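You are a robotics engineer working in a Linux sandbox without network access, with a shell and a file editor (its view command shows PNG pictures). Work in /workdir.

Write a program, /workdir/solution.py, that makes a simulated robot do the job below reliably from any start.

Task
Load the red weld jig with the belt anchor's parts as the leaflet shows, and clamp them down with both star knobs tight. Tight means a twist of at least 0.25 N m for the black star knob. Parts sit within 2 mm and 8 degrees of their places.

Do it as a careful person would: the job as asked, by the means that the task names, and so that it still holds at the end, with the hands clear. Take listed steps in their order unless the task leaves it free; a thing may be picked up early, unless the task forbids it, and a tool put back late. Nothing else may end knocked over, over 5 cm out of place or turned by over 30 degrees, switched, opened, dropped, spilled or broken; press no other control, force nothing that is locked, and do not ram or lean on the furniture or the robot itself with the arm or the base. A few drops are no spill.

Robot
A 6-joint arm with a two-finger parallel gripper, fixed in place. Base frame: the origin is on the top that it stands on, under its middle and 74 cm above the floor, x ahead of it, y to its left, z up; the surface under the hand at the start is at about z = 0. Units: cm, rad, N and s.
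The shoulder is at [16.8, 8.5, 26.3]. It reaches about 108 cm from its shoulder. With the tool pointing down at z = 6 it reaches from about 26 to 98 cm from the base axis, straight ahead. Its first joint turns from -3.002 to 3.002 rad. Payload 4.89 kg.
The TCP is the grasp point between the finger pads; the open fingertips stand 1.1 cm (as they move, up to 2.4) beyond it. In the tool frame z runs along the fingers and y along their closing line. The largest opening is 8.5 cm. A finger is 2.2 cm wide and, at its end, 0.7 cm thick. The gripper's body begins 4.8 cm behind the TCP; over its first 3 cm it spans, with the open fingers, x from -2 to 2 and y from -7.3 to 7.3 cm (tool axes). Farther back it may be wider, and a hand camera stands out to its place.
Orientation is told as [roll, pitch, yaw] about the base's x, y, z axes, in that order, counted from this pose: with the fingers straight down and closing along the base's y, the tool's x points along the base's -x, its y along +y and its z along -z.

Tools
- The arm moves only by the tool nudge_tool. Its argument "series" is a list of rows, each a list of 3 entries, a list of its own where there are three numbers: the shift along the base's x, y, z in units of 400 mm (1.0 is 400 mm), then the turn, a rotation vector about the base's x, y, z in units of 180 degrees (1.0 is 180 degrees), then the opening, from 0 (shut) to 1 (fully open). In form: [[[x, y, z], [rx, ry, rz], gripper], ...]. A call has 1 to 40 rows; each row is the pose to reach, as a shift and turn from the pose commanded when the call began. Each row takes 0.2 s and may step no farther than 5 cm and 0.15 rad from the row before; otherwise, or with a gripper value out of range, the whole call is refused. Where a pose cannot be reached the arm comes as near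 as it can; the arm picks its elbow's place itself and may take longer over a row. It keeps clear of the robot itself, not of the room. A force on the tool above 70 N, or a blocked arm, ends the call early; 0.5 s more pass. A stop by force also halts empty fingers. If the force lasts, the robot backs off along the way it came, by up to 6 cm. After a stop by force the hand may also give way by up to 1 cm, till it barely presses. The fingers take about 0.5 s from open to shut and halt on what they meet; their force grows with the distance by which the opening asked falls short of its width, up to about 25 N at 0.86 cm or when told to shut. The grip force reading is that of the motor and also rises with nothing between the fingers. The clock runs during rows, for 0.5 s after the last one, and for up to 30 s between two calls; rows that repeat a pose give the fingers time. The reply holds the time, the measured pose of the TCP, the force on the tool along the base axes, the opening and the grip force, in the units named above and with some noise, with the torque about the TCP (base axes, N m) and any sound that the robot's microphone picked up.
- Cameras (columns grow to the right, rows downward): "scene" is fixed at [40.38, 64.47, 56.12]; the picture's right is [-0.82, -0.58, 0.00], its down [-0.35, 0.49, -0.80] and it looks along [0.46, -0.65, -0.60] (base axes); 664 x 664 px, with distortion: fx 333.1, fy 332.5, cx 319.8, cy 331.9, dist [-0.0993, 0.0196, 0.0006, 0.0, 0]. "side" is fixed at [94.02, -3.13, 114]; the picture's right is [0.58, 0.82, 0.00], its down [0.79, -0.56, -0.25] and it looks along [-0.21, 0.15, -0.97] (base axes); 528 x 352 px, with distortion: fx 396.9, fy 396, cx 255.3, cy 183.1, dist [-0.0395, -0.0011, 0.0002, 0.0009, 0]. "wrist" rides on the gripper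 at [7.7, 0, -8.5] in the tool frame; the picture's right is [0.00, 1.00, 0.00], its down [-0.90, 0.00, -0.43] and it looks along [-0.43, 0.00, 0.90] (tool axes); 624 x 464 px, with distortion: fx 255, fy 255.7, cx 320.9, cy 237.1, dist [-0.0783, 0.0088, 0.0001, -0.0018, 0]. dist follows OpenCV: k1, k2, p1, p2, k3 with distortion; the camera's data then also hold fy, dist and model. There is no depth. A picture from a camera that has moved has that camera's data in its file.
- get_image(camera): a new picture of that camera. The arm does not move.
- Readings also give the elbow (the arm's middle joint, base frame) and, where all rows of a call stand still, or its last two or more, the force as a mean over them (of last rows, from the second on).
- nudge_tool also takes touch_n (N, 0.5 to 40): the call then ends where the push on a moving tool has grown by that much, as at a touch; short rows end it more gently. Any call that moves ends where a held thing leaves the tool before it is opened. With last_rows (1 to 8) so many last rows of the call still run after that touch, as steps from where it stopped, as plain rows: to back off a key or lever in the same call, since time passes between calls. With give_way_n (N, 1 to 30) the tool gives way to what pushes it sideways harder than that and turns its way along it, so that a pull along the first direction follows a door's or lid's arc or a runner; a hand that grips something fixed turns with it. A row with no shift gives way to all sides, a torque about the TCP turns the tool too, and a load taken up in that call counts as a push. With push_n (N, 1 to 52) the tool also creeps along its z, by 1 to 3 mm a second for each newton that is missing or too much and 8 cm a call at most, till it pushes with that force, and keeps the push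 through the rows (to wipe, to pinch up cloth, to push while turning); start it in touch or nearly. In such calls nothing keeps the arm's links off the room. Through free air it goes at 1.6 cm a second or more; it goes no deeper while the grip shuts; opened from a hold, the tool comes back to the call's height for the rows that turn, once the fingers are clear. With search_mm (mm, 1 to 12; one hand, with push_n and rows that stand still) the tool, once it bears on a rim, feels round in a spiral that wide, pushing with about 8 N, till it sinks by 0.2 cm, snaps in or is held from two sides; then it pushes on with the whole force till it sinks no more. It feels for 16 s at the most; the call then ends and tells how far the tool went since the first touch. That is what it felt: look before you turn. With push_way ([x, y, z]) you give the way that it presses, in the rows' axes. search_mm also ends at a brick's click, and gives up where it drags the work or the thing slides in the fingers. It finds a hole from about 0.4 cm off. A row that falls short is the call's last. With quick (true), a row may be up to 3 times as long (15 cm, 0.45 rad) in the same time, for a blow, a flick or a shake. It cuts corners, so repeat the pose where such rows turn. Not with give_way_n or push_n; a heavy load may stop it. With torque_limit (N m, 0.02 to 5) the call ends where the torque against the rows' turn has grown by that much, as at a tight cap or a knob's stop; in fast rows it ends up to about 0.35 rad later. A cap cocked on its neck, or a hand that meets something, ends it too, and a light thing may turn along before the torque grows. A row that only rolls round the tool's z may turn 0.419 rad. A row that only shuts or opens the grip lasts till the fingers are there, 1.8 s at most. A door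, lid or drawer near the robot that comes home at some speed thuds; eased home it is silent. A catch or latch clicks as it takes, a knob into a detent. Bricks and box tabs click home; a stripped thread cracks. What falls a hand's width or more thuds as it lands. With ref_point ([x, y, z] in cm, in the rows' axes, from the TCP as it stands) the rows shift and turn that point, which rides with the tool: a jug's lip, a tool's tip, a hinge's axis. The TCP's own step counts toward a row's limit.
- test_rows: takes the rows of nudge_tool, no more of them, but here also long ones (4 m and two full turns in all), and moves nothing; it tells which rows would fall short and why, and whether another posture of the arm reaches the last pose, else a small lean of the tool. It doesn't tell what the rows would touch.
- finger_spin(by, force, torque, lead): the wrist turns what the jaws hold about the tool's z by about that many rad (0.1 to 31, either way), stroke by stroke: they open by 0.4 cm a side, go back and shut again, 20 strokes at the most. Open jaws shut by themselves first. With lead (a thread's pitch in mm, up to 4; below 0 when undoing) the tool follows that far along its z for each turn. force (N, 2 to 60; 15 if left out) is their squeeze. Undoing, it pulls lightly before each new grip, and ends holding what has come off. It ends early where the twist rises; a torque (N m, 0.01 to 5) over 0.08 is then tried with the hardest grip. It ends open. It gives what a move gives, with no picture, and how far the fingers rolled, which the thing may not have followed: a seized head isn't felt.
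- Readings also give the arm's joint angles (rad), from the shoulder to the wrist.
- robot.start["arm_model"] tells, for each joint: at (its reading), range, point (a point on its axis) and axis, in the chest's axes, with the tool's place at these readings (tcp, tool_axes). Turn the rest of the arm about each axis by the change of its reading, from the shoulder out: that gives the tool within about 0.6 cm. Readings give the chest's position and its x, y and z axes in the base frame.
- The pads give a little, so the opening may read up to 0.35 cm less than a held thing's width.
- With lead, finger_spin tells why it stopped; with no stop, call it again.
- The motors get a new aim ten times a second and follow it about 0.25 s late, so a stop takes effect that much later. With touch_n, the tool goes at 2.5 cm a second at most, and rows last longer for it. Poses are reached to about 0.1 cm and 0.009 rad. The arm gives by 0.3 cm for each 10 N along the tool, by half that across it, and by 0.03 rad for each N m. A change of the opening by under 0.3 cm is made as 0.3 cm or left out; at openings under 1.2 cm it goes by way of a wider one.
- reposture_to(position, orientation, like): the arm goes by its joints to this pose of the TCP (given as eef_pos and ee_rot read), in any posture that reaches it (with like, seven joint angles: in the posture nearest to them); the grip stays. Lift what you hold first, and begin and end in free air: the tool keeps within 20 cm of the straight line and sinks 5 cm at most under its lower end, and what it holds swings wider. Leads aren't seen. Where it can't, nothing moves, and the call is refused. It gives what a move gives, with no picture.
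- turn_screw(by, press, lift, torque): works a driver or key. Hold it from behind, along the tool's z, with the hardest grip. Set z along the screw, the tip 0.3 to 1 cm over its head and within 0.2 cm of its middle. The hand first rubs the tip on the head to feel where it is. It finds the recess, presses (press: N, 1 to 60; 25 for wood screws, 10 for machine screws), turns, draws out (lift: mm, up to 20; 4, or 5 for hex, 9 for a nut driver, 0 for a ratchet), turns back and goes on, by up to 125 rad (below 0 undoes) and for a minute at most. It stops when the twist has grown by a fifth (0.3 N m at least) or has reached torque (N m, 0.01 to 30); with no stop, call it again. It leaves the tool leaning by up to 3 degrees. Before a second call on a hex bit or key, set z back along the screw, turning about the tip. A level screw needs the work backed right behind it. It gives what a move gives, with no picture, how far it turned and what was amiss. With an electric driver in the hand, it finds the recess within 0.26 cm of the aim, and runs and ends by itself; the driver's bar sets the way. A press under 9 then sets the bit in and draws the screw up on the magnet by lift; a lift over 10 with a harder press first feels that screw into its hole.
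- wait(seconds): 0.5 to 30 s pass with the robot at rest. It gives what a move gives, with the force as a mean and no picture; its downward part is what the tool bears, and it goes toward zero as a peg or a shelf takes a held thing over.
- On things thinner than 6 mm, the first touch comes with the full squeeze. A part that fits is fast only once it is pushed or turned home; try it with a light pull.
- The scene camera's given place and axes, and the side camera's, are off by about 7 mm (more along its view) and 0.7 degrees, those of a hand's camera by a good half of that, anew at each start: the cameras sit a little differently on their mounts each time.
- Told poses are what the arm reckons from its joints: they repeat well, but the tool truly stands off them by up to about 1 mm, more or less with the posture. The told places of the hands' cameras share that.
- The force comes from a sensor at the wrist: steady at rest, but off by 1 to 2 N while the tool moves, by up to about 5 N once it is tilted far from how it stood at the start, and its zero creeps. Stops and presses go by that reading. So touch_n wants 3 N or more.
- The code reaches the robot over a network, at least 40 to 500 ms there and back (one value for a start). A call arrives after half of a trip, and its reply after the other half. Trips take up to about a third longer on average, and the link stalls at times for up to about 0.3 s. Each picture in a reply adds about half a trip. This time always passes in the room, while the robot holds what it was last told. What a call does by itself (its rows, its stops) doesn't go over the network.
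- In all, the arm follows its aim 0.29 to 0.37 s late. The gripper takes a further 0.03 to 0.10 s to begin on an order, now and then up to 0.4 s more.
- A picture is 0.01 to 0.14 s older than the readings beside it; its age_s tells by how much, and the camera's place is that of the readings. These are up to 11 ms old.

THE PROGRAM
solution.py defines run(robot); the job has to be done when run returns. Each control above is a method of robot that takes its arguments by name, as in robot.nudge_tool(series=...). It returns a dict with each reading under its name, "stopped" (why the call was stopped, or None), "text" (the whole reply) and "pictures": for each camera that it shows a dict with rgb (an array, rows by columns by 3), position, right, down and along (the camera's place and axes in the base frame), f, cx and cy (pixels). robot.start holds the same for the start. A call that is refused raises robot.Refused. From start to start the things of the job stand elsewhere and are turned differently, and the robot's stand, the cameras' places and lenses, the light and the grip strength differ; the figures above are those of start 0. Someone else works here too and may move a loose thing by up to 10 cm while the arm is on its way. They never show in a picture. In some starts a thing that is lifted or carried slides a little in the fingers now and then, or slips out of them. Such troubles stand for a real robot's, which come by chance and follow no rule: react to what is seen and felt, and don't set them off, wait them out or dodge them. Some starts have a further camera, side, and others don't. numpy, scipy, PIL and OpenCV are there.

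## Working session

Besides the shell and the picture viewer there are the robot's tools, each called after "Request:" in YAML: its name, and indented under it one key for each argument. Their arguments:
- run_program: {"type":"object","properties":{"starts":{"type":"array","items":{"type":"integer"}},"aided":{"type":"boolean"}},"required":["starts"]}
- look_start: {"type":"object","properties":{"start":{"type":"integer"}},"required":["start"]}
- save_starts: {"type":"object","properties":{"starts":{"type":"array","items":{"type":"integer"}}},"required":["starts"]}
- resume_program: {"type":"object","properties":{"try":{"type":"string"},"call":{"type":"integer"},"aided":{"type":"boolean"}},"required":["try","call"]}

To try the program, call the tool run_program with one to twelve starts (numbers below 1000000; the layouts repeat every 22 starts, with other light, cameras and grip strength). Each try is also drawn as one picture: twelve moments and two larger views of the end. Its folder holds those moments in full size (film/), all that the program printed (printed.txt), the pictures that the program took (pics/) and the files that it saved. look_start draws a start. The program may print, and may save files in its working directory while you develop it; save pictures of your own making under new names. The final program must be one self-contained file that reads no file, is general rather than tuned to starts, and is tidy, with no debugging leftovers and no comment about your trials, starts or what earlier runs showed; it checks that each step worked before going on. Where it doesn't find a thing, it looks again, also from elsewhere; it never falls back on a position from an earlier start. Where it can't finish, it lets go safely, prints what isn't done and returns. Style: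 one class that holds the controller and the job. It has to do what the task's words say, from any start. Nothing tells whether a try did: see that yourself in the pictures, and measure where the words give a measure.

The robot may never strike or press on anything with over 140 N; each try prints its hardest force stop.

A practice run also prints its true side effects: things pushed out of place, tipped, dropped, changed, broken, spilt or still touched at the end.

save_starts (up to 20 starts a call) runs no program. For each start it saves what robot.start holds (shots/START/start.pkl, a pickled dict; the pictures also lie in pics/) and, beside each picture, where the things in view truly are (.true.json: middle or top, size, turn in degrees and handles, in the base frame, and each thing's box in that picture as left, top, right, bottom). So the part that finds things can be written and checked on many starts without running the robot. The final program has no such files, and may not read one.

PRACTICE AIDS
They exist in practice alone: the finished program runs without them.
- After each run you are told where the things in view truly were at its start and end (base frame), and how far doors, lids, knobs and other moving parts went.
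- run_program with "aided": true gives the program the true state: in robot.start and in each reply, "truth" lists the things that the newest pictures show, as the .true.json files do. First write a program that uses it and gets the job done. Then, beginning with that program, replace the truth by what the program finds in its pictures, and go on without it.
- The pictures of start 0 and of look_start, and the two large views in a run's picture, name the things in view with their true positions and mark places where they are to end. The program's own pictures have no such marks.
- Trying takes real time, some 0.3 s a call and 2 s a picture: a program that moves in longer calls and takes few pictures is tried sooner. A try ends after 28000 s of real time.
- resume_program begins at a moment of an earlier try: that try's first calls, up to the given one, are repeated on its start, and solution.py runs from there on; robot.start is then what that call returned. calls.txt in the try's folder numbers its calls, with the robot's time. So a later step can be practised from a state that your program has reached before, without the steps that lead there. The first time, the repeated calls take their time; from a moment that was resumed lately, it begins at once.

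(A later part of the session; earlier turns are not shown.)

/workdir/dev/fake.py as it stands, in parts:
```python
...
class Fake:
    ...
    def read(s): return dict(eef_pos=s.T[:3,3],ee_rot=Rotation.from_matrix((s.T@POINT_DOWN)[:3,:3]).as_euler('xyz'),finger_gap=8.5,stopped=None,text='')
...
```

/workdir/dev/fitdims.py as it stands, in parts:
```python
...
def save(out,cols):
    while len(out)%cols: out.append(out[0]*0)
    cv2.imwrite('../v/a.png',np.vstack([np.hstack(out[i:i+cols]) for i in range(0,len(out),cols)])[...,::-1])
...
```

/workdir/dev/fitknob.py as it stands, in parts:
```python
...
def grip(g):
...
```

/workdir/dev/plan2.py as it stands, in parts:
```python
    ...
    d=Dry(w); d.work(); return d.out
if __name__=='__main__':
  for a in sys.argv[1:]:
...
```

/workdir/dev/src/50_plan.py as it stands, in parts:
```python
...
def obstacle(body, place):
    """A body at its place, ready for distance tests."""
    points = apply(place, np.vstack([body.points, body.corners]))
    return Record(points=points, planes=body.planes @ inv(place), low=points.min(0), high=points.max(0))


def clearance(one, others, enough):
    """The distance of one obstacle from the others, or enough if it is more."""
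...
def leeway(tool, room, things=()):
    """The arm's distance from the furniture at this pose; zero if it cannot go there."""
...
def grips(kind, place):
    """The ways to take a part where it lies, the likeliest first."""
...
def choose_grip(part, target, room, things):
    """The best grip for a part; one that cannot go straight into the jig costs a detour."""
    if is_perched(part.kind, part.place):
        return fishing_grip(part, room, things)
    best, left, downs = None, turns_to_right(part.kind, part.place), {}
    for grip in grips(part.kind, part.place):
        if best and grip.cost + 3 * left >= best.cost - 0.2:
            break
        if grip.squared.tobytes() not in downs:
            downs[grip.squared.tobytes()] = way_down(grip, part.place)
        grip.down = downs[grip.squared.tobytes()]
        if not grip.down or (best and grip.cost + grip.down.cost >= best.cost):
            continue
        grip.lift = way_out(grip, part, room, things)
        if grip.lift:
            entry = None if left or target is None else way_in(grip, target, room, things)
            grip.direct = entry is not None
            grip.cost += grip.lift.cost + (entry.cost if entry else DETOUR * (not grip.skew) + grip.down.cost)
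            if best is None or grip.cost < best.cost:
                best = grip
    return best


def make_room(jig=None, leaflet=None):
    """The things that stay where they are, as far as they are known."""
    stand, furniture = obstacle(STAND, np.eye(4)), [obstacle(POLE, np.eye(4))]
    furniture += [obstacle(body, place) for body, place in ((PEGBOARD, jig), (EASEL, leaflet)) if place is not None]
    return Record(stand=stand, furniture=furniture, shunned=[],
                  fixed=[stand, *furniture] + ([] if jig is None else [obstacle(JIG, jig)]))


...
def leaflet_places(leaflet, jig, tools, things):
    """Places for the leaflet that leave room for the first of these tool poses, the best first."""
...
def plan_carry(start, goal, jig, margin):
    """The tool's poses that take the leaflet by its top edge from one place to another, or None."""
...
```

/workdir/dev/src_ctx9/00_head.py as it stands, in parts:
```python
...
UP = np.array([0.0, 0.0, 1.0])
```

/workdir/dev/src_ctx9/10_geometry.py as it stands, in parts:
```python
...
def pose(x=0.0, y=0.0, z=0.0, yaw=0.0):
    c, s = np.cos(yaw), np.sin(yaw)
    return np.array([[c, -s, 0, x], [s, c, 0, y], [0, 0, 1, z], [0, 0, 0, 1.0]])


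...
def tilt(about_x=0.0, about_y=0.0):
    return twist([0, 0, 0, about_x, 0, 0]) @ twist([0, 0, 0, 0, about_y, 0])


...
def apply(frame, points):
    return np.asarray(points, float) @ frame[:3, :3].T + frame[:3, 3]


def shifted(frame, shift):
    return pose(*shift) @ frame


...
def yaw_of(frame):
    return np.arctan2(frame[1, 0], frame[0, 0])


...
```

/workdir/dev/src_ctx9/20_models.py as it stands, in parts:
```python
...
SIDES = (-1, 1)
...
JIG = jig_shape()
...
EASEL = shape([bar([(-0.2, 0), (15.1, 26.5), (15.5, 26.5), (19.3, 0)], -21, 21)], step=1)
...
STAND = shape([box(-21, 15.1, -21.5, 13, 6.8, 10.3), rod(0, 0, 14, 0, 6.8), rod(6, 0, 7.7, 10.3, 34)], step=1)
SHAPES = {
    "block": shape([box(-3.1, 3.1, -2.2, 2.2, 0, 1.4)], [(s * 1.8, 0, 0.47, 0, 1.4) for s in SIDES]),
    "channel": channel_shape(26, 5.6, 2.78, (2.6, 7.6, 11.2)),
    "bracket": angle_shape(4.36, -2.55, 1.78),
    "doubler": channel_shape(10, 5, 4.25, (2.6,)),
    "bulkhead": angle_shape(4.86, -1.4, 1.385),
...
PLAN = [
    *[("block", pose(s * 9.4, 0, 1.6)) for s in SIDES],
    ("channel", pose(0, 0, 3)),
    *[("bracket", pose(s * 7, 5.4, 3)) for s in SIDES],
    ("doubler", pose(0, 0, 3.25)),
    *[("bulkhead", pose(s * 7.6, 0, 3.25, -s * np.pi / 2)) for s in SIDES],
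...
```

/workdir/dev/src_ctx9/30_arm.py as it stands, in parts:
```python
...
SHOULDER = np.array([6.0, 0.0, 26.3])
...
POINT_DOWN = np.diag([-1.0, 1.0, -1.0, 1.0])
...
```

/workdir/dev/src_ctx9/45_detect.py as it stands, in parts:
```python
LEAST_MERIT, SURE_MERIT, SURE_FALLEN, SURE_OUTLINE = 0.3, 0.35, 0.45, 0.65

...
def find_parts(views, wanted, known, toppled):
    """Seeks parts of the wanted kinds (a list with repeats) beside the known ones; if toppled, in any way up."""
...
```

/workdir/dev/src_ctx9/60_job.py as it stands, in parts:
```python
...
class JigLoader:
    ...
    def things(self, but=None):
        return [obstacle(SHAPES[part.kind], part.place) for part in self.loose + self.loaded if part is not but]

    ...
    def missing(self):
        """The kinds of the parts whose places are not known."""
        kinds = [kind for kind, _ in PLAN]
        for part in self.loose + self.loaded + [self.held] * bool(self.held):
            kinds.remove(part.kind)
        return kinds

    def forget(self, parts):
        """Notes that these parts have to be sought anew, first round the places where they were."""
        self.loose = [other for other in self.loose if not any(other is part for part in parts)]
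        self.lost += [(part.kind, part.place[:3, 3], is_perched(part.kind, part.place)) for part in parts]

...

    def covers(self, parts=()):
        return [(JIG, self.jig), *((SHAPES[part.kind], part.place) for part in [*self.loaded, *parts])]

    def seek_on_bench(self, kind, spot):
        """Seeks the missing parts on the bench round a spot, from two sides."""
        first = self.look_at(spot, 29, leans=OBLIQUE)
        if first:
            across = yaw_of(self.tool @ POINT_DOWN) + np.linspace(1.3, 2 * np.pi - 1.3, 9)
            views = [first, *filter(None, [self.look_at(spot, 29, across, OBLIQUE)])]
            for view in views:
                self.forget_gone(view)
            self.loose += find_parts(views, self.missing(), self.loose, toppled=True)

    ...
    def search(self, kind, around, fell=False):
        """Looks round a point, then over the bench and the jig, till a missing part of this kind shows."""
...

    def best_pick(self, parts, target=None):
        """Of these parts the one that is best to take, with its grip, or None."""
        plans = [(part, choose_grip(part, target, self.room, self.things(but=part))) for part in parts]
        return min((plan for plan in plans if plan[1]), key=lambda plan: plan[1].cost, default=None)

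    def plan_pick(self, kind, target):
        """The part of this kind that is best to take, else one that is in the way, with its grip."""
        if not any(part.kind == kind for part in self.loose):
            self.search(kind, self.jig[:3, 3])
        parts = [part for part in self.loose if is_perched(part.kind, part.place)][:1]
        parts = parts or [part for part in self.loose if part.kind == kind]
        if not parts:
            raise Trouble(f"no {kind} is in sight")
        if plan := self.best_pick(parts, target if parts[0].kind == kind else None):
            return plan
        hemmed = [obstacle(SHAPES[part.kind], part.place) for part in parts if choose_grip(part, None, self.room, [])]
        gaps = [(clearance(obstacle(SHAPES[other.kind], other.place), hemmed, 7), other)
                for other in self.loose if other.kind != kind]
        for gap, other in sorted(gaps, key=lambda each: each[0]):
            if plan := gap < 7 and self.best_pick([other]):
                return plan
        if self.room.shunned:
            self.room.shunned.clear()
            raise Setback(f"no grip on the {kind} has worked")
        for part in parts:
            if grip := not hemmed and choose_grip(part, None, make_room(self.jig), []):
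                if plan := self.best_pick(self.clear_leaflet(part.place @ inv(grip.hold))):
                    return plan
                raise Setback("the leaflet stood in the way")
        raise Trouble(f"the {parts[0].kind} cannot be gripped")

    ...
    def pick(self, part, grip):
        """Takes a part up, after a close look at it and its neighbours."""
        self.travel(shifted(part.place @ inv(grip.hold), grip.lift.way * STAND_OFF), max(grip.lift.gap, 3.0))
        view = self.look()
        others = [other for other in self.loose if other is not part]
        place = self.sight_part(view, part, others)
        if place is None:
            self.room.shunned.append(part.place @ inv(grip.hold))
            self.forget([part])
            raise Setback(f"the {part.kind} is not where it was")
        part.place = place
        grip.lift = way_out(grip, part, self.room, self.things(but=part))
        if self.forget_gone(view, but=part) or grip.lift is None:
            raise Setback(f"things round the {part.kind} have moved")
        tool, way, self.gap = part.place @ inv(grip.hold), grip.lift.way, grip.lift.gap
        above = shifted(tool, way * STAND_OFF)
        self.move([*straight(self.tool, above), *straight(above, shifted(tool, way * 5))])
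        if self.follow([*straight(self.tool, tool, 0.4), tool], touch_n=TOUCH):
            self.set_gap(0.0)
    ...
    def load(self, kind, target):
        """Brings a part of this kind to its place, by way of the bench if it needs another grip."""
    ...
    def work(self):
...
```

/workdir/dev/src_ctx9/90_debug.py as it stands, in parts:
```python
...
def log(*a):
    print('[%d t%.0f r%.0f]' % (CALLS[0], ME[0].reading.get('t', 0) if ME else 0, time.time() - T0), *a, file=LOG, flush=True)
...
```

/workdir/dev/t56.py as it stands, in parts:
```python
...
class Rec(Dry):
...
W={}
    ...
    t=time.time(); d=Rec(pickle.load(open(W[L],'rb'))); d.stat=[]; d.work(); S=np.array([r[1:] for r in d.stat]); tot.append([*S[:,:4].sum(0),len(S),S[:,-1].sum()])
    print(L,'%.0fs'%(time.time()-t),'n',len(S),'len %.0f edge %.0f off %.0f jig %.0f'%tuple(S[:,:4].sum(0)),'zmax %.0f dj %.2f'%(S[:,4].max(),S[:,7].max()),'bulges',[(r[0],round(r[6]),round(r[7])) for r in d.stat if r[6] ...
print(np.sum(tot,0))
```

```bash
cd /workdir/dev && python3 - <<'E'
p='src/50_plan.py'; s=open(p).read()
s=s.replace('''            if best is None or grip.cost < best.cost:
                best = grip
    return best
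''','''            if best is None or grip.cost < best.cost:
                best = grip
    return best
''')
open(p,'w').write(s)
p='src/60_job.py'; s=open(p).read()
old=s[s.index('    def best_pick('):s.index('    def plan_pick(')]
new='''    def best_pick(self, parts, target=None):
        """Of these parts the one that is best to take and to carry, with its grip, or None."""
        def cost(plan):
            return plan[1].cost + (0 if target is None else 0.1 * norm((plan[0].place - target)[:2, 3]))

        plans = [(part, choose_grip(part, target, self.room, self.things(but=part))) for part in parts]
        return min((plan for plan in plans if plan[1]), key=cost, default=None)

'''
s=s.replace(old,new); open(p,'w').write(s)
E
export OMP_NUM_THREADS=1 OPENBLAS_NUM_THREADS=1; (python3 t56.py 0 > o1.txt 2>&1 &  python3 t56.py 1 > o2.txt 2>&1; wait); cat o1.txt o2.txt
```

```text
0 30s n 22 len 511 edge 3 off 0 jig 201 zmax 11 dj 0.27 bulges [] ['LEAFLET by [4. 6.] yaw -0.2', '<the leaflet stood in the way>', 'LEAFLET by [-4. -6.] yaw 0.2']
2 8s n 21 len 621 edge 2 off 0 jig 308 zmax 12 dj 0.26 bulges [] []
4 17s n 24 len 663 edge 12 off 0 jig 254 zmax 11 dj 0.26 bulges [] []
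6 10s n 23 len 492 edge 0 off 0 jig 166 zmax 11 dj 0.23 bulges [] []
8 14s n 22 len 656 edge 2 off 0 jig 277 zmax 13 dj 0.23 bulges [] []
10 20s n 22 len 572 edge 3 off 0 jig 217 zmax 11 dj 0.17 bulges [] []
12 11s n 22 len 552 edge 4 off 0 jig 235 zmax 11 dj 0.32 bulges [] []
14 7s n 19 len 499 edge 3 off 0 jig 203 zmax 11 dj 0.28 bulges [] []
16 12s n 21 len 507 edge 7 off 0 jig 193 zmax 11 dj 0.21 bulges [] []
18 10s n 20 len 522 edge 10 off 0 jig 203 zmax 11 dj 0.24 bulges [] []
20 40s n 20 len 595 edge 4 off 0 jig 255 zmax 17 dj 0.21 bulges [] ['LEAFLET by [8. 3.] yaw -0.4', '<the leaflet stood in the way>', 'LEAFLET by [-8. -3.] yaw 0.4']
[6188.3   50.1    0.  2511.2  236.  4031. ]
1 13s n 19 len 537 edge 48 off 0 jig 220 zmax 14 dj 0.17 bulges [('strap', 12, -21)] []
3 9s n 21 len 568 edge 7 off 0 jig 232 zmax 11 dj 0.21 bulges [] []
5 13s n 22 len 652 edge 8 off 0 jig 297 zmax 11 dj 0.23 bulges [] []
7 10s n 21 len 601 edge 6 off 0 jig 279 zmax 12 dj 0.26 bulges [] []
9 9s n 20 len 527 edge 7 off 0 jig 244 zmax 12 dj 0.22 bulges [] []
11 11s n 21 len 616 edge 0 off 0 jig 248 zmax 14 dj 0.22 bulges [] []
13 10s n 20 len 674 edge 0 off 0 jig 182 zmax 36 dj 0.22 bulges [] []
15 21s n 21 len 518 edge 7 off 2 jig 213 zmax 15 dj 0.21 bulges [] []
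17 10s n 21 len 561 edge 8 off 1 jig 247 zmax 12 dj 0.26 bulges [] []
19 21s n 21 len 543 edge 4 off 0 jig 206 zmax 11 dj 0.23 bulges [] ['LEAFLET by [8. 9.] yaw -0.4', '<the leaflet stood in the way>', 'LEAFLET by [-8. -9.] yaw 0.4']
21 7s n 21 len 585 edge 14 off 0 jig 255 zmax 12 dj 0.24 bulges [] []
[6380.9  107.7    3.1 2622.5  228.  3903. ]
```

```bash
cd /workdir && python3 - <<'E'
import re,glob,collections
D=collections.defaultdict(list)
for f in sorted(glob.glob('runs/0[2-4]*/log.txt')):
    for l in open(f):
        if ' find ' in l:
            survey=re.search(r'find \d',l)
            for m in re.finditer(r"\('(\w+)', \[([-\d.]+), ([-\d.]+)\], ([\d.]+)(, 'DOWN')?",l):
                D[m[1],'down' if m[5] else 'survey' if survey else 'up'].append((float(m[4]),f.split('/')[1].replace('_start','/')))
for k in sorted(D): print(k,len(D[k]),sorted(D[k])[:9 if k[1]=='down' else 4])
E
```

```text
('block', 'survey') 133 [(0.44, '027/41'), (0.48, '037/68'), (0.48, '037/72'), (0.5, '027/40')]
('block', 'up') 69 [(0.56, '027/41'), (0.56, '027/41'), (0.56, '041/90'), (0.57, '027/41')]
('bracket', 'down') 3 [(0.5, '038/70'), (0.67, '037/70'), (0.69, '037/70')]
('bracket', 'survey') 132 [(0.38, '036/53'), (0.49, '037/69'), (0.5, '035/63'), (0.5, '038/81')]
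('bracket', 'up') 30 [(0.51, '036/57'), (0.55, '020/19'), (0.56, '035/55'), (0.57, '037/70')]
('bulkhead', 'down') 11 [(0.48, '035/55'), (0.51, '041/86'), (0.53, '032/40'), (0.53, '032/40'), (0.54, '041/87'), (0.56, '035/55'), (0.56, '041/86'), (0.58, '032/40'), (0.58, '032/40')]
('bulkhead', 'survey') 133 [(0.4, '034/40'), (0.41, '027/40'), (0.43, '027/41'), (0.44, '027/32')]
('bulkhead', 'up') 33 [(0.5, '036/52'), (0.51, '037/71'), (0.52, '041/86'), (0.52, '041/87')]
('channel', 'survey') 66 [(0.41, '037/69'), (0.44, '025/19'), (0.44, '035/63'), (0.45, '027/41')]
('channel', 'up') 7 [(0.44, '036/58'), (0.46, '036/58'), (0.46, '036/58'), (0.46, '037/70')]
('doubler', 'survey') 66 [(0.37, '037/70'), (0.37, '038/70'), (0.38, '037/59'), (0.38, '038/60')]
('doubler', 'up') 8 [(0.46, '038/80'), (0.49, '038/70'), (0.5, '037/66'), (0.5, '038/80')]
('knob', 'down') 18 [(0.3, '041/998'), (0.3, '041/998'), (0.31, '041/998'), (0.31, '041/998'), (0.32, '041/998'), (0.32, '041/998'), (0.33, '041/998'), (0.34, '041/998'), (0.34, '041/998')]
('knob', 'survey') 133 [(0.45, '037/65'), (0.47, '027/32'), (0.48, '038/60'), (0.49, '037/60')]
('knob', 'up') 59 [(0.64, '035/44'), (0.65, '041/84'), (0.66, '037/72'), (0.68, '020/18')]
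('nut', 'survey') 265 [(0.3, '036/57'), (0.34, '027/40'), (0.34, '036/58'), (0.35, '034/40')]
('nut', 'up') 44 [(0.4, '037/70'), (0.48, '038/70'), (0.51, '037/69'), (0.59, '037/61')]
('plate', 'survey') 66 [(0.35, '036/57'), (0.46, '036/58'), (0.46, '037/69'), (0.46, '037/72')]
('plate', 'up') 10 [(0.47, '020/19'), (0.51, '041/86'), (0.52, '033/40'), (0.52, '038/73')]
('strap', 'down') 4 [(0.8, '033/40'), (0.8, '033/40'), (0.82, '037/61'), (0.86, '037/61')]
('strap', 'survey') 133 [(0.51, '036/57'), (0.58, '041/83'), (0.63, '020/19'), (0.63, '025/19')]
('strap', 'up') 10 [(0.79, '020/20'), (0.81, '037/68'), (0.83, '038/76'), (0.83, '041/998')]
('tube', 'down') 4 [(0.39, '033/40'), (0.46, '035/64'), (0.48, '038/70'), (0.51, '033/40')]
('tube', 'survey') 132 [(0.33, '038/70'), (0.34, '037/70'), (0.37, '041/92'), (0.4, '035/63')]
('tube', 'up') 28 [(0.45, '037/60'), (0.49, '037/70'), (0.52, '036/58'), (0.54, '037/62')]
```

```bash
cd /workdir/dev && python3 - <<'E'
p='src/60_job.py'; s=open(p).read()
s=s.replace('''    def covers(self, parts=()):''','''    def add_found(self, views):
        """Notes the missing parts that the views show, but no faint ones at places that were seen empty."""
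        for part in find_parts(views, self.missing(), self.loose, toppled=True):
            if part.merit > SURE_AGAIN or all(norm((part.place - place)[:2, 3]) > 3 for place in self.doubted):
                self.loose.append(part)

    def covers(self, parts=()):''')
s=s.replace("            self.loose += find_parts(views, self.missing(), self.loose, toppled=True)","            self.add_found(views)")
s=s.replace('''            self.room.shunned.append(part.place @ inv(grip.hold))
            self.forget([part])
''','''            self.room.shunned.append(part.place @ inv(grip.hold))
            self.doubted.append(part.place)
            self.forget([part])
''')
open(p,'w').write(s)
p='src/45_detect.py'; s=open(p).read()
s=s.replace("LEAST_MERIT, SURE_MERIT, SURE_FALLEN, SURE_OUTLINE = 0.3, 0.35, 0.45, 0.65","LEAST_MERIT, SURE_MERIT, SURE_AGAIN, SURE_FALLEN, SURE_OUTLINE = 0.3, 0.35, 0.38, 0.45, 0.65")
open(p,'w').write(s)
E
grep -n "add_found" src/60_job.py; cat > t58.py <<'E'
exec(open('t56.py').read().split("tot=[]")[0])
K={}
for L in sorted(W):
    w=pickle.load(open(W[L],'rb')); J=inv(w['jig']); lf=J@w['leaflet']
    ob=[obstacle(SHAPES[k],J@p) for k,p in w['parts']]; jig=obstacle(JIG,np.eye(4)); ea=obstacle(EASEL,lf); st=obstacle(STAND,J)
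    gaps=sorted(clearance(o,[q for q in ob if q is not o],9) for o in ob)
    P=np.array([(J@p)[:2,3] for k,p in w['parts']]); r=norm(np.array([p[:2,3] for k,p in w['parts']])-SHOULDER[:2],axis=1)
    print(L,'base',J[:2,3],'yaw %.0f'%np.degrees(yaw_of(J)),'leaflet',lf[:2,3],'%.0f'%np.degrees(yaw_of(lf)),'gaps',np.array(gaps[:6:2]),'jig %.1f easel %.1f'%(min(clearance(o,[jig],9) for o in ob),min(clearance(o,[ea],9) for o in ob)),'x',P[:,0].min().round(),P[:,0].max().round(),'y',P[:,1].min().round(),P[:,1].max().round(),'r %.0f %.0f'%(r.min(),r.max()))
    for (k,p),q in zip(w['parts'],P): K.setdefault(k,[]).append([*q,np.degrees(yaw_of(J@p))])
for k in K:
    a=np.array(K[k]); print(k,'|x|',np.percentile(abs(a[:,0]),[0,10,50,90,100]),'y',np.percentile(a[:,1],[0,10,50,90,100]),'right',(a[:,0]>0).mean().round(2), (np.percentile((a[:,2]+90)%180-90,[0,100]) if k=='channel' else ''))
E
python3 t58.py
```

```text
184:    def add_found(self, views):
201:            self.add_found(views)
213:                self.add_found(views)
0 base [-60.   30.5] yaw -45 leaflet [-5.8 16.1] 0 gaps [1.8 2.  2.1] jig 0.3 easel 2.4 x -39.0 43.0 y -18.0 21.0 r 22 100
1 base [-45.   25.6] yaw -45 leaflet [ 3.4 19.1] 1 gaps [2.  2.4 2.5] jig 0.8 easel 2.1 x -43.0 38.0 y -23.0 15.0 r 14 83
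2 base [60.1 25.6] yaw -135 leaflet [-0.  16.9] -0 gaps [2.6 2.8 2.9] jig 1.6 easel 2.3 x -44.0 37.0 y -18.0 17.0 r 24 105
3 base [-60.   30.5] yaw -45 leaflet [ 7.5 21.4] 9 gaps [2.5 2.7 2.9] jig 0.6 easel 2.9 x -38.0 42.0 y -22.0 16.0 r 24 105
4 base [60.  25.5] yaw -135 leaflet [-7.7 13.2] 0 gaps [2.1 2.4 2.6] jig 1.3 easel 2.4 x -44.0 42.0 y -22.0 24.0 r 24 104
5 base [60.1 25.5] yaw -135 leaflet [-5.7 20.6] -6 gaps [1.6 2.  2.3] jig 1.4 easel 2.0 x -43.0 43.0 y -20.0 20.0 r 28 105
6 base [-59.9  30.5] yaw -45 leaflet [-4.  20.6] -4 gaps [1.8 2.  2.3] jig 0.2 easel 4.7 x -45.0 42.0 y -17.0 17.0 r 27 103
7 base [-59.9  20.4] yaw -45 leaflet [-8.4 17. ] -9 gaps [2.4 2.8 3. ] jig 0.5 easel 5.8 x -46.0 40.0 y -19.0 24.0 r 17 97
8 base [55.  30.6] yaw -90 leaflet [-1.7 20.3] -1 gaps [1.3 1.8 2.2] jig 0.1 easel 1.8 x -43.0 44.0 y -17.0 15.0 r 29 102
9 base [-60.   25.6] yaw -0 leaflet [-4.7 20.9] -7 gaps [1.5 2.3 2.4] jig 1.1 easel 2.6 x -39.0 40.0 y -21.0 14.0 r 22 96
10 base [-55.   30.5] yaw -45 leaflet [-1.9 20.3] 6 gaps [2.3 2.6 3. ] jig 0.3 easel 4.5 x -44.0 46.0 y -18.0 26.0 r 20 97
11 base [-60.1  30.7] yaw -45 leaflet [ 1.2 20.8] 4 gaps [2.  3.  3.6] jig 1.8 easel 4.2 x -46.0 45.0 y -17.0 16.0 r 18 106
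12 base [-60.1  25.4] yaw -45 leaflet [ 7.3 20.5] 9 gaps [1.8 2.7 3.2] jig 0.4 easel 2.3 x -42.0 45.0 y -20.0 22.0 r 26 100
13 base [ 60.1 -14.5] yaw -180 leaflet [ 2.9 14.5] -0 gaps [1.5 1.7 2.5] jig 3.1 easel 2.8 x -43.0 43.0 y -18.0 20.0 r 17 99
14 base [ 59.9 -14.4] yaw -180 leaflet [-4.7 19.3] -4 gaps [1.7 1.9 2.6] jig 0.2 easel 3.5 x -43.0 41.0 y -19.0 19.0 r 20 102
15 base [-59.9  25.6] yaw -0 leaflet [ 5.4 18.4] 14 gaps [1.8 2.  2.4] jig 0.0 easel 1.6 x -43.0 44.0 y -23.0 26.0 r 29 102
16 base [-55.   30.5] yaw -45 leaflet [-0.3 19.4] -1 gaps [3.  3.2 3.2] jig 1.0 easel 2.7 x -45.0 42.0 y -21.0 27.0 r 18 97
17 base [60.1 25.6] yaw -135 leaflet [ 1.6 21.6] -6 gaps [1.5 2.3 2.7] jig 1.3 easel 3.9 x -39.0 40.0 y -23.0 25.0 r 25 103
18 base [-59.9  15.4] yaw 0 leaflet [-6.5 20.6] 4 gaps [1.9 2.4 3. ] jig 0.3 easel 2.1 x -43.0 44.0 y -20.0 16.0 r 13 99
19 base [-55.   30.5] yaw -45 leaflet [-8.7 12.7] 10 gaps [1.5 1.6 1.7] jig 2.7 easel 5.0 x -44.0 47.0 y -20.0 23.0 r 18 101
20 base [-54.9  30.6] yaw -45 leaflet [-8.3 18. ] 2 gaps [2.7 2.9 3.8] jig 0.3 easel 3.6 x -46.0 48.0 y -19.0 17.0 r 19 103
21 base [55.  30.6] yaw -90 leaflet [-1.4 21.8] 2 gaps [2.1 2.3 2.4] jig 0.5 easel 4.7 x -40.0 44.0 y -22.0 21.0 r 23 102
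strap |x| [ 0.7 17.1 26.8 42.3 45.5] y [-22.9 -18.4  -9.3   8.4  12.3] right 0.5 
block |x| [ 0.2 18.  27.2 38.7 46.1] y [-20.3 -16.7  -2.2  12.4  25.1] right 0.5 
tube |x| [ 0.8  3.1 21.6 40.2 42.1] y [-22.3 -13.9  -0.8  14.   16.1] right 0.57 
nut |x| [ 2.3  8.7 26.7 40.4 48.2] y [-23.  -19.3   1.2  14.1  26.2] right 0.49 
bracket |x| [10.1 24.6 35.  44.1 46.1] y [-18.8  -7.5   3.4  16.5  27.4] right 0.5 
doubler |x| [11.9 19.2 27.1 42.4 44.5] y [-14.8 -12.    7.3  15.1  25.8] right 0.0 
knob |x| [13.7 19.1 30.8 41.7 47. ] y [-19.2 -16.9  -6.9  11.4  18.5] right 0.5 
channel |x| [0.  0.7 2.3 4.9 9.7] y [-18.3 -18.  -16.8 -15.2 -13.9] right 0.36 [-10.    7.2]
bulkhead |x| [ 3.1 18.5 30.6 39.7 43. ] y [-18.9 -16.5  -5.6  11.2  23. ] right 0.5 
plate |x| [18.3 21.2 28.7 35.5 44.5] y [-12.9   4.9  11.5  21.7  24.4] right 1.0 
```

```bash
cd /workdir/dev && mkdir -p synth && cat > t59.py <<'E'
import io,contextlib
exec(open('t56.py').read().split("tot=[]")[0])
WS=[pickle.load(open(W[L],'rb')) for L in sorted(W)]
POOL={}
for w in WS:
    for k,p in w['parts']: POOL.setdefault(k=='channel',[]).append((inv(w['jig'])@p)[:2,3])
def layout(seed):
    g=np.random.default_rng(seed); jig=WS[g.integers(22)]['jig']
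    lf=jig@pose(g.uniform(-9,9),g.uniform(12.7,22),0,np.radians(g.normal(0,6)))
    fixed=[(obstacle(JIG,jig),0.2),(obstacle(EASEL,lf),1.7),(obstacle(STAND,np.eye(4)),1.5)]
    if clearance(fixed[1][0],[fixed[0][0]],1)<1: return layout(seed+100000)
    parts=[]
    for k,side in [('channel',0),('doubler',-1),('plate',1)]+[(k,s) for k in ('block','bracket','bulkhead','strap','knob','tube','nut','nut') for s in SIDES]:
        for _ in range(3000):
            pool=POOL[k=='channel']; xy=pool[g.integers(len(pool))]+g.normal(0,2,2)
            if side: xy[0]=abs(xy[0])*side
            p=jig@pose(*xy,0,np.radians(g.uniform(-10,10)) if k=='channel' else g.uniform(0,6.3)); o=obstacle(SHAPES[k],p); c=apply(inv(jig)@p,SHAPES[k].corners)
            r=norm(p[:2,3]-SHOULDER[:2])
            if c[:,1].min()>-24 and abs(xy[0])<48 and 13<r<105 and all(clearance(o,[f],m)>=m for f,m in fixed):
                fixed.append((o,1.4)); parts.append((k,p)); break
        else: return layout(seed+100000)
    return dict(jig=jig,leaflet=lf,parts=parts)
if __name__=='__main__':
  for seed in eval(sys.argv[1]):
    w=layout(seed); pickle.dump(w,open(f'synth/{seed}.pkl','wb')); t=time.time(); d=Rec(w); d.stat=[]; d.doubted=[]; buf=io.StringIO()
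    with contextlib.redirect_stdout(buf):
        try: d.work()
        except Exception as e: print('CRASH',repr(e))
    S=np.array([r[1:] for r in d.stat]+[[0]*9]); J=inv(w['jig'])
    left=[(p.kind,(J@p.place)[:2,3].round().tolist(),round(norm(p.place[:2,3]-SHOULDER[:2]))) for p in d.loose if p.kind==PLAN[min(len(d.loaded),18)][0]]
    print(seed,'%.0fs'%(time.time()-t),'base',J[:2,3].round(),'n',len(S)-1,'off %.0f'%S[:,2].sum(),'zmax %.0f'%S[:,4].max(),[o[:30] for o in d.out if o[0] in '<L' and 'stood' not in o][:6],'FAIL '+buf.getvalue()[:70]+str(left) if buf.getvalue() else '',flush=True)
E
export OMP_NUM_THREADS=1 OPENBLAS_NUM_THREADS=1; (python3 t59.py 'range(0,160,2)' > o1.txt 2>&1 &  python3 t59.py 'range(1,160,2)' > o2.txt 2>&1; wait); cat o1.txt o2.txt | grep -c .; cat o1.txt o2.txt | grep "FAIL\|<\|Error" | cut -c1-330
```

```text
Still running in the background as job /tmp/bash_jobs.1000/1fabd0b7bfe8 (pid 12559).
```

```bash
cd /workdir/dev; ps aux | grep t59 | grep -v grep | wc -l; cat o1.txt o2.txt | grep -c .; cat o1.txt o2.txt | grep "FAIL\|<\|Error" | cut -c1-330
```

```text
0
162
24 7s base [55. 31.] n 1 off 0 zmax 11 [] FAIL Stopped, as the leaflet stands in the way and cannot be moved. Not loa[('block', [-47.0, 17.0], 102)]
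42 142s base [-45.  26.] n 0 off 0 zmax 0 ['<there is no free way>', '<there is no free way>', '<there is no free way>', '<there is no free way>', '<there is no free way>', '<there is no free way>'] FAIL Stopped, as there is no free way. Not loaded: block, block, channel, b[('block', [-24.0, -1.0], 28), ('block', [22.0, -14.0], 
52 16s base [55. 31.] n 1 off 0 zmax 11 [] FAIL Stopped, as the leaflet stands in the way and cannot be moved. Not loa[('block', [33.0, 20.0], 22)]
86 17s base [55. 31.] n 20 off 0 zmax 12 [] FAIL Stopped, as the knob cannot be gripped. Not loaded: knob
108 26s base [-60.  30.] n 24 off 2 zmax 12 ['<there is no free way>'] 
120 38s base [-60.  20.] n 21 off 0 zmax 12 ['LEAFLET by [4. 9.] yaw -0.2', '<there is no free way>', '<there is no free way>', '<there is no free way>', '<there is no free way>', '<there is no free way>'] 
136 8s base [55. 31.] n 11 off 0 zmax 12 [] FAIL Stopped, as the leaflet stands in the way and cannot be moved. Not loa[('tube', [-33.0, 16.0], 89)]
144 12s base [-60.  31.] n 4 off 0 zmax 11 [] FAIL Stopped, as the leaflet stands in the way and cannot be moved. Not loa[('bracket', [47.0, 16.0], 103)]
1 8s base [-55.  31.] n 9 off 0 zmax 11 [] FAIL Stopped, as the leaflet stands in the way and cannot be moved. Not loa[('tube', [46.0, 27.0], 97)]
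5 2s base [ 60. -14.] n 4 off 0 zmax 11 [] FAIL Stopped, as the bracket cannot be gripped. Not loaded: bracket, double[('bracket', [47.0, 1.0], 17)]
37 32s base [-60.  31.] n 22 off 0 zmax 29 ['<there is no free way>', '<there is no free way>'] 
39 8s base [55. 31.] n 11 off 0 zmax 11 [] FAIL Stopped, as the leaflet stands in the way and cannot be moved. Not loa[('tube', [-30.0, 29.0], 85)]
43 10s base [-60.  31.] n 7 off 0 zmax 11 [] FAIL Stopped, as the leaflet stands in the way and cannot be moved. Not loa[('bulkhead', [45.0, 23.0], 101)]
47 28s base [60. 26.] n 21 off 0 zmax 11 [] FAIL Stopped, as the leaflet stands in the way and cannot be moved. Not loa[('knob', [35.0, 24.0], 21)]
51 7s base [55. 31.] n 10 off 52 zmax 22 [] FAIL Stopped, as the leaflet stands in the way and cannot be moved. Not loa[('tube', [-44.0, 24.0], 99)]
55 48s base [55. 31.] n 40 off 0 zmax 12 [] FAIL Stopped, as the knob does not go in. Not loaded: knob, knob
57 154s base [-45.  26.] n 0 off 0 zmax 0 ['<there is no free way>', '<there is no free way>', '<there is no free way>', '<there is no free way>', '<there is no free way>', '<there is no free way>'] FAIL Stopped, as there is no free way. Not loaded: block, block, channel, b[('block', [-22.0, -9.0], 35), ('block', [36.0, 4.0], 79
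81 125s base [-45.  26.] n 0 off 0 zmax 0 ['<there is no free way>', '<there is no free way>', '<there is no free way>', '<there is no free way>', '<there is no free way>', '<there is no free way>'] FAIL Stopped, as there is no free way. Not loaded: block, block, channel, b[('block', [-29.0, 2.0], 23), ('block', [39.0, 8.0], 81)
93 6s base [55. 31.] n 1 off 0 zmax 11 [] FAIL Stopped, as the leaflet stands in the way and cannot be moved. Not loa[('block', [-44.0, 19.0], 99)]
95 20s base [-60.  26.] n 21 off 0 zmax 14 ['<there is no free way>', 'LEAFLET by [0. 6.] yaw 0.4', 'LEAFLET by [-0. -6.] yaw -0.4'] 
107 15s base [60. 26.] n 21 off 0 zmax 11 [] FAIL Stopped, as the leaflet stands in the way and cannot be moved. Not loa[('knob', [-34.0, 26.0], 90)]
123 34s base [-60.  30.] n 19 off 0 zmax 11 ['LEAFLET by [12.  3.] yaw -0.2', '<there is no free way>', '<there is no free way>', 'LEAFLET by [-12.  -3.] yaw 0.2'] 
```

```bash
cd /workdir/dev && cat > t60.py <<'E'
exec(open('plan2.py').read().split("if __name__")[0])
for seed in map(int,sys.argv[1:]):
    w=pickle.load(open(f'synth/{seed}.pkl','rb')); J=inv(w['jig']); lf=J@w['leaflet']; jig=w['jig']
    print(seed,'base',J[:2,3].round(),'yaw %.0f'%np.degrees(yaw_of(J)),'leaflet',lf[:2,3],'%.0f'%np.degrees(yaw_of(lf)))
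    room=make_room(jig,w['leaflet']); bare=make_room(jig); things=[obstacle(SHAPES[k],p) for k,p in w['parts']]
    print('  carry in place:',[plan_carry(w['leaflet'],w['leaflet'],jig,m) is not None for m in (0.6,0.1)])
    for k,p in w['parts']:
        part=Record(kind=k,place=p)
        if not choose_grip(part,None,room,[]):
            g=choose_grip(part,None,bare,[])
            if not g: print('  ',k,(J@p)[:2,3],'no grip at all'); continue
            T=p@inv(g.hold); t=time.time(); pl=leaflet_places(w['leaflet'],jig,[T],things)
            ok=[q for q in pl[:40] if plan_carry(w['leaflet'],q,jig,0.6)]
            print('  ',k,(J@p)[:2,3],'lee bare %.1f with %.1f'%(leeway(T,bare),leeway(T,room)),'places',len(pl),'carriable',len(ok),[(J@q)[:2,3].round().tolist() for q in pl[:5]],'%.0fs'%(time.time()-t))
E
export OMP_NUM_THREADS=1 OPENBLAS_NUM_THREADS=1; (python3 t60.py 24 52 136 144 1 39 5 > a.txt 2>&1 &  python3 t60.py 43 47 51 93 107 55 86 > b.txt 2>&1; wait); cat a.txt b.txt
```

```text
24 base [55. 31.] yaw -90 leaflet [-1.7 18. ] -1
  carry in place: [False, False]
   block [-46.8  17.2] lee bare 8.4 with -5.2 places 0 carriable 0 [] 0s
52 base [55. 31.] yaw -90 leaflet [ 1.3 17.5] -1
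  carry in place: [False, False]
   block [33.3 20.5] lee bare 6.1 with -2.9 places 102 carriable 0 [[1.0, 21.0], [1.0, 24.0], [-3.0, 24.0], [1.0, 18.0], [-3.0, 21.0]] 4s
136 base [55. 31.] yaw -90 leaflet [-7.7 13.8] 9
  carry in place: [False, False]
   tube [-33.3  15.5] lee bare 15.6 with -2.6 places 33 carriable 0 [[-8.0, 23.0], [-4.0, 23.0], [-12.0, 23.0], [-4.0, 20.0], [0.0, 23.0]] 3s
144 base [-60.  31.] yaw -45 leaflet [-7.9 15.5] 4
  carry in place: [True, True]
   bracket [46.8 15.8] lee bare 5.6 with -5.6 places 0 carriable 0 [] 0s
   nut [42.8 13.3] lee bare 5.6 with -3.7 places 2 carriable 1 [[24.0, 24.0], [24.0, 24.0]] 1s
1 base [-55.  31.] yaw -45 leaflet [ 8.1 14. ] -8
  carry in place: [True, True]
   tube [45.8 27.3] lee bare 4.7 with -3.3 places 0 carriable 0 [] 0s
39 base [55. 31.] yaw -90 leaflet [ 0.7 14. ] -5
  carry in place: [False, False]
   tube [-29.7  28.5] lee bare 4.5 with -1.9 places 2 carriable 0 [[9.0, 14.0], [5.0, 20.0]] 1s
5 base [ 60. -14.] yaw -180 leaflet [ 5.5 17.5] 3
  carry in place: [True, True]
   bracket [46.6  0.7] no grip at all
43 base [-60.  31.] yaw -45 leaflet [-8.2 12.9] -5
  carry in place: [True, True]
   bulkhead [44.9 23.2] lee bare 5.3 with -4.1 places 0 carriable 0 [] 0s
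47 base [60. 26.] yaw -135 leaflet [ 4.6 17. ] -12
  carry in place: [True, True]
   knob [34.9 23.7] lee bare 9.9 with -3.3 places 108 carriable 0 [[5.0, 23.0], [1.0, 23.0], [-3.0, 23.0], [-7.0, 20.0], [-3.0, 20.0]] 5s
51 base [55. 31.] yaw -90 leaflet [-3.5 15.1] 8
  carry in place: [False, False]
   knob [-31.1  18.3] lee bare 13.2 with -2.9 places 13 carriable 0 [[1.0, 24.0], [5.0, 24.0], [9.0, 24.0], [-3.0, 24.0], [-7.0, 24.0]] 2s
   tube [-44.3  23.8] lee bare 9.5 with -3.1 places 0 carriable 0 [] 0s
93 base [55. 31.] yaw -90 leaflet [ 0.8 17. ] 4
  carry in place: [False, False]
   block [-44.2  18.9] lee bare 10.0 with -4.0 places 1 carriable 0 [[5.0, 26.0]] 0s
107 base [60. 26.] yaw -135 leaflet [-0.4 17.4] 11
  carry in place: [False, False]
   knob [-34.4  25.9] lee bare 7.0 with -3.1 places 1 carriable 0 [[8.0, 23.0]] 1s
55 base [55. 31.] yaw -90 leaflet [ 6.7 14.7] 9
  carry in place: [False, False]
86 base [55. 31.] yaw -90 leaflet [-5.8 18.4] 4
  carry in place: [False, False]
   knob [36.1 22.1] no grip at all
```

```bash
cd /workdir/dev && cat o1.txt o2.txt | grep -c LEAFLET; cat o1.txt o2.txt | awk '{print $4,$5}' | sort | uniq -c | sort -k2 | head -20; cat > t61.py <<'E'
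exec(open('plan2.py').read().split("if __name__")[0])
for seed in map(int,sys.argv[1:]):
    w=pickle.load(open(f'synth/{seed}.pkl' if seed<1000 else f'worlds/{seed-1000}.pkl','rb')); J=inv(w['jig']); lf=J@w['leaflet']; jig=w['jig']
    room=make_room(jig,w['leaflet']); bare=make_room(jig)
    for k,p in w['parts']:
        part=Record(kind=k,place=p)
        if not choose_grip(part,None,room,[]):
            print(seed,'base',J[:2,3].round(),'leaflet',lf[:2,3],'%.0f'%np.degrees(yaw_of(lf)),k,(J@p)[:2,3],'r %.0f'%norm(p[:2,3]-SHOULDER[:2]), 'best grip lee %.1f'%max(leeway(p@inv(g.hold),room) or -9 for g in grips(k,p)))
            for lean in (30,45,58,70):
                out=[]
                for az in range(0,360,15):
                    best=-9
                    for roll in (0,np.pi/2,np.pi,-np.pi/2):
                        T=shifted(pose(yaw=yaw_of(jig)+np.radians(az))@tilt(0,np.radians(lean))@pose(yaw=roll)@POINT_DOWN,p[:3,3]+UP*2.5)
                        best=max(best,leeway(T,room) or -9)
                    out.append(best)
                out=np.array(out); print('     lean',lean,'max %.1f at wrist az'%out.max(),15*out.argmax(),'ok',(np.nonzero(out>2.4)[0]*15).tolist())
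E
export OMP_NUM_THREADS=1 OPENBLAS_NUM_THREADS=1; (python3 t61.py 24 52 136 144 1 39 5 > a.txt 2>&1 &  python3 t61.py 43 47 51 93 107 86 1000 1019 1020 > b.txt 2>&1; wait); cat a.txt b.txt
```

```text
27
      1 19)] 
      1 32), ('knob',
     16 [ 60.
      7 [-45. 26.]
     33 [-55. 31.]
      8 [-60. 15.]
      2 [-60. 20.]
      8 [-60. 25.]
     20 [-60. 26.]
      8 [-60. 30.]
     23 [-60. 31.]
     14 [55. 31.]
      5 [60. 25.]
     16 [60. 26.]
24 base [55. 31.] leaflet [-1.7 18. ] -1 block [-46.8  17.2] r 102 best grip lee 1.5
     lean 30 max -2.1 at wrist az 345 ok []
     lean 45 max -1.7 at wrist az 330 ok []
     lean 58 max -9.0 at wrist az 0 ok []
     lean 70 max -9.0 at wrist az 0 ok []
52 base [55. 31.] leaflet [ 1.3 17.5] -1 block [33.3 20.5] r 22 best grip lee 8.5
     lean 30 max -9.0 at wrist az 0 ok []
     lean 45 max 1.4 at wrist az 210 ok []
     lean 58 max 2.7 at wrist az 225 ok [225]
     lean 70 max -9.0 at wrist az 0 ok []
136 base [55. 31.] leaflet [-7.7 13.8] 9 tube [-33.3  15.5] r 89 best grip lee 3.7
     lean 30 max -0.2 at wrist az 270 ok []
     lean 45 max 2.1 at wrist az 270 ok []
     lean 58 max -2.3 at wrist az 90 ok []
     lean 70 max -9.0 at wrist az 0 ok []
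144 base [-60.  31.] leaflet [-7.9 15.5] 4 bracket [46.8 15.8] r 103 best grip lee -0.4
     lean 30 max -9.0 at wrist az 0 ok []
     lean 45 max -2.9 at wrist az 180 ok []
     lean 58 max -9.0 at wrist az 0 ok []
     lean 70 max -9.0 at wrist az 0 ok []
144 base [-60.  31.] leaflet [-7.9 15.5] 4 nut [42.8 13.3] r 99 best grip lee 1.9
     lean 30 max 0.5 at wrist az 165 ok []
     lean 45 max 0.6 at wrist az 150 ok []
     lean 58 max -9.0 at wrist az 0 ok []
     lean 70 max -9.0 at wrist az 0 ok []
1 base [-55.  31.] leaflet [ 8.1 14. ] -8 tube [45.8 27.3] r 97 best grip lee 0.8
     lean 30 max -1.0 at wrist az 240 ok []
     lean 45 max -0.0 at wrist az 240 ok []
     lean 58 max -1.4 at wrist az 240 ok []
     lean 70 max -9.0 at wrist az 0 ok []
39 base [55. 31.] leaflet [ 0.7 14. ] -5 tube [-29.7  28.5] r 85 best grip lee 2.2
     lean 30 max -2.5 at wrist az 45 ok []
     lean 45 max -0.5 at wrist az 255 ok []
     lean 58 max -6.5 at wrist az 75 ok []
     lean 70 max -9.0 at wrist az 0 ok []
5 base [ 60. -14.] leaflet [ 5.5 17.5] 3 bracket [46.6  0.7] r 17 best grip lee 17.8
     lean 30 max -9.0 at wrist az 0 ok []
     lean 45 max -9.0 at wrist az 0 ok []
     lean 58 max 16.2 at wrist az 180 ok [150, 165, 180, 195]
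     lean 70 max -9.0 at wrist az 0 ok []
43 base [-60.  31.] leaflet [-8.2 12.9] -5 bulkhead [44.9 23.2] r 101 best grip lee 1.1
     lean 30 max -0.5 at wrist az 180 ok []
     lean 45 max 0.5 at wrist az 180 ok []
     lean 58 max -6.7 at wrist az 225 ok []
     lean 70 max -9.0 at wrist az 0 ok []
47 base [60. 26.] leaflet [ 4.6 17. ] -12 knob [34.9 23.7] r 21 best grip lee 5.6
     lean 30 max -0.5 at wrist az 225 ok []
     lean 45 max 1.2 at wrist az 240 ok []
     lean 58 max 3.7 at wrist az 255 ok [255]
     lean 70 max -9.0 at wrist az 0 ok []
51 base [55. 31.] leaflet [-3.5 15.1] 8 knob [-31.1  18.3] r 86 best grip lee 2.4
     lean 30 max -1.0 at wrist az 255 ok []
     lean 45 max 1.2 at wrist az 270 ok []
     lean 58 max -3.4 at wrist az 75 ok []
     lean 70 max -9.0 at wrist az 0 ok []
51 base [55. 31.] leaflet [-3.5 15.1] 8 tube [-44.3  23.8] r 99 best grip lee -1.9
     lean 30 max -3.6 at wrist az 45 ok []
     lean 45 max -2.1 at wrist az 45 ok []
     lean 58 max -4.4 at wrist az 45 ok []
     lean 70 max -9.0 at wrist az 0 ok []
93 base [55. 31.] leaflet [ 0.8 17. ] 4 block [-44.2  18.9] r 99 best grip lee 0.9
     lean 30 max -2.4 at wrist az 45 ok []
     lean 45 max -1.1 at wrist az 315 ok []
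     lean 58 max -5.1 at wrist az 60 ok []
     lean 70 max -9.0 at wrist az 0 ok []
107 base [60. 26.] leaflet [-0.4 17.4] 11 knob [-34.4  25.9] r 90 best grip lee -1.4
     lean 30 max -2.7 at wrist az 60 ok []
     lean 45 max -3.1 at wrist az 270 ok []
     lean 58 max -4.9 at wrist az 45 ok []
     lean 70 max -9.0 at wrist az 0 ok []
86 base [55. 31.] leaflet [-5.8 18.4] 4 knob [36.1 22.1] r 19 best grip lee 4.7
     lean 30 max -9.0 at wrist az 0 ok []
     lean 45 max -9.0 at wrist az 0 ok []
     lean 58 max 4.7 at wrist az 195 ok [195]
     lean 70 max -9.0 at wrist az 0 ok []
1019 base [-55.  30.] leaflet [-8.5 12.8] 10 block [ 37.8 -17.2] r 99 best grip lee 0.8
     lean 30 max -0.8 at wrist az 150 ok []
     lean 45 max -0.9 at wrist az 150 ok []
     lean 58 max -4.7 at wrist az 210 ok []
     lean 70 max -9.0 at wrist az 0 ok []
1019 base [-55.  30.] leaflet [-8.5 12.8] 10 knob [47.   2.2] r 101 best grip lee 0.9
     lean 30 max -1.0 at wrist az 165 ok []
     lean 45 max -0.4 at wrist az 165 ok []
     lean 58 max -5.4 at wrist az 210 ok []
     lean 70 max -9.0 at wrist az 0 ok []
1019 base [-55.  30.] leaflet [-8.5 12.8] 10 nut [ 42.7 -10.4] r 100 best grip lee -0.2
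     lean 30 max -1.7 at wrist az 150 ok []
     lean 45 max -1.3 at wrist az 150 ok []
     lean 58 max -5.2 at wrist az 210 ok []
     lean 70 max -9.0 at wrist az 0 ok []
1020 base [-55.  30.] leaflet [-8.2 18. ] 2 nut [ 41.8 -19.3] r 103 best grip lee -0.5
     lean 30 max -9.0 at wrist az 0 ok []
     lean 45 max -0.9 at wrist az 180 ok []
     lean 58 max -9.0 at wrist az 0 ok []
     lean 70 max -9.0 at wrist az 0 ok []
1020 base [-55.  30.] leaflet [-8.2 18. ] 2 nut [48.2 -2.9] r 103 best grip lee -2.5
     lean 30 max -9.0 at wrist az 0 ok []
     lean 45 max -3.4 at wrist az 195 ok []
     lean 58 max -9.0 at wrist az 0 ok []
     lean 70 max -9.0 at wrist az 0 ok []
1020 base [-55.  30.] leaflet [-8.2 18. ] 2 bulkhead [39.  -8.7] r 96 best grip lee 1.2
     lean 30 max -0.2 at wrist az 180 ok []
     lean 45 max -0.2 at wrist az 195 ok []
     lean 58 max -0.6 at wrist az 225 ok []
     lean 70 max -9.0 at wrist az 0 ok []
```

```bash
cd /workdir/dev && grep -B3 -A8 "leaflet in jig" ../runs/041_start85/log.txt | cut -c1-220 | head -50; python3 - <<'E'
from PIL import Image
import glob,json,numpy as np,pickle
fs=[]
for s in range(22):
    for cam in ('scene','side'):
        f=glob.glob(f'/workdir/shots/{s}/pics/*{cam}.json')
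        f=[x for x in f if 'true' not in x]
        if f:
            d=json.load(open(f[0])); w=pickle.load(open(f'worlds/{s}.pkl','rb')); p=np.linalg.inv(w['leaflet'])@np.array([*d['position'],1]); print(s,cam,p[:3].round())
E
```

```text
[37 t86 r131]   jig [ 0.   -0.01  0.03] [0. 0. 0.]
[37 t86 r131]   seat block [-0.02  0.06 -0.02] yaw 0.2 sup 0.86
[37 t86 r131] LOAD 1 block
[39 t91 r142]   leaflet in jig [-8.59 12.52  0.  ] [ 0.   0.  10.3] vs expected [ 0.08 -0.23  0.  ] [ 0.  0. -0.]
[41 t108 r180]   guarded end F [-3.4, 0.8, -1.4] gap 8.51
[44 t114 r191]   guarded end F [-3.1, 0.9, -4.4] gap 0.3
[48 t129 r199]   leaflet in jig [-0.62 21.71  0.  ] [  0.    0.  -12.8] vs expected [-0.1   0.23  0.  ] [ 0.   0.  -0.2]
[48 t129 r199]  SETBACK Setback('the leaflet stood in the way')
[48 t129 r200]  pick block [99.4  31.87] lean 17 w 4.4 skew 0.0 gap 6.2 cost 1.9 lee 7.9 direct
[50 t136 r207]   seen block ('0.79', array([-0.05,  0.02]), np.float64(-0.0))
[52 t137 r210]   guarded end F [0.1, -1.2, 0.7] gap 6.25
[55 t146 r216]  picked gap 4.4 F [0.1, 0.0, -2.8]
[57 t153 r224]   hold block sup 0.79 d [-0.05  0.02  0.  ] [ 0. -0. -0.] gap 4.4
[57 t153 r224]   jig [0.   0.02 0.01] [ 0.  0. -0.]
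[59 t155 r231]   guarded end F [-3.9, 2.5, -0.6] gap 4.4
--
[349 t1062 r1179]   ! finger_spin eef_pos: [71.04, 20.06, 10.71] ft_force: [1.3, 0.4, 0.4] mean force: [1.24, 0.35, 0.42] ft_torque: [-0.02, 0.19, 0.0] finger_gap: 5.55 finger_force: 0.1 fingers rolled: 4.835 strokes: 4 
[352 t1102 r1183]   jig [ 0.01 -0.02 -0.  ] [ 0.  0. -0.]
[352 t1102 r1183]   seat knob [-0.    0.01  0.02] yaw -0.4 sup 0.82
[354 t1106 r1188]   leaflet in jig [-0.66 21.72  0.  ] [  0.    0.  -12.8] vs expected [-0.04 -0.    0.  ] [0. 0. 0.]
[356 t1110 r1192]   guarded end F [-1.4, 1.0, -1.6] gap 8.51
[359 t1115 r1203]   guarded end F [-2.7, 1.6, -2.1] gap 0.3
[363 t1131 r1211]   leaflet in jig [-8.54 12.7   0.  ] [ 0.   0.  10.2] vs expected [0.03 0.17 0.  ] [ 0.   0.  -0.2]
[365 t1134 r1214] END
0 scene [19. 31. 56.]
0 side [  9. -55. 114.]
1 scene [-80. -31.  56.]
1 side [ 30. -46. 110.]
2 scene [ 78. -65.  56.]
2 side [  4. -50. 115.]
3 scene [-93. -51.  56.]
3 side [  6. -48. 110.]
4 scene [ 74. -51.  72.]
4 side [ -2. -71. 139.]
5 scene [ 88. -37.  72.]
5 side [  1. -65. 109.]
6 scene [-7. 28. 72.]
6 side [  2. -55. 116.]
7 scene [-57. -80.  72.]
7 side [ 11. -51. 116.]
8 scene [-8.  5. 56.]
8 side [-17. -63. 110.]
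9 scene [ -7. -61.  56.]
9 side [ -2. -56. 109.]
10 scene [-88. -20.  56.]
10 side [ 24. -54. 119.]
11 scene [-8. 29. 56.]
11 side [-13. -52. 115.]
12 scene [-2. 12. 72.]
12 side [-18. -50. 123.]
13 scene [ 18. -93.  56.]
13 side [-26. -52. 114.]
14 scene [40. 34. 56.]
14 side [-16. -58. 114.]
15 scene [-55. -46.  56.]
15 side [ -5. -44. 113.]
16 scene [19. 28. 56.]
16 side [ 23. -51. 110.]
17 scene [ 93. -48.  72.]
17 side [ -0. -46. 115.]
18 scene [-35. -53.  72.]
18 side [ 15. -56. 115.]
19 scene [-73. -44.  56.]
19 side [ -1. -58. 110.]
20 scene [-79. -46.  72.]
20 side [ 10. -53. 113.]
21 scene [  5. -31.  72.]
21 side [  0. -60. 109.]
```

```bash
cd /workdir/dev && python3 - <<'E'
from PIL import Image
import glob
out=Image.new('RGB',(1328,1328))
for i,s in enumerate((0,14,10,5)):
    f=glob.glob(f'/workdir/shots/{s}/pics/*scene.png')[0]; out.paste(Image.open(f).resize((664,664)),(664*(i%2),664*(i//2)))
out.save('/workdir/v/a.png')
E
```

```text
(no output)
```

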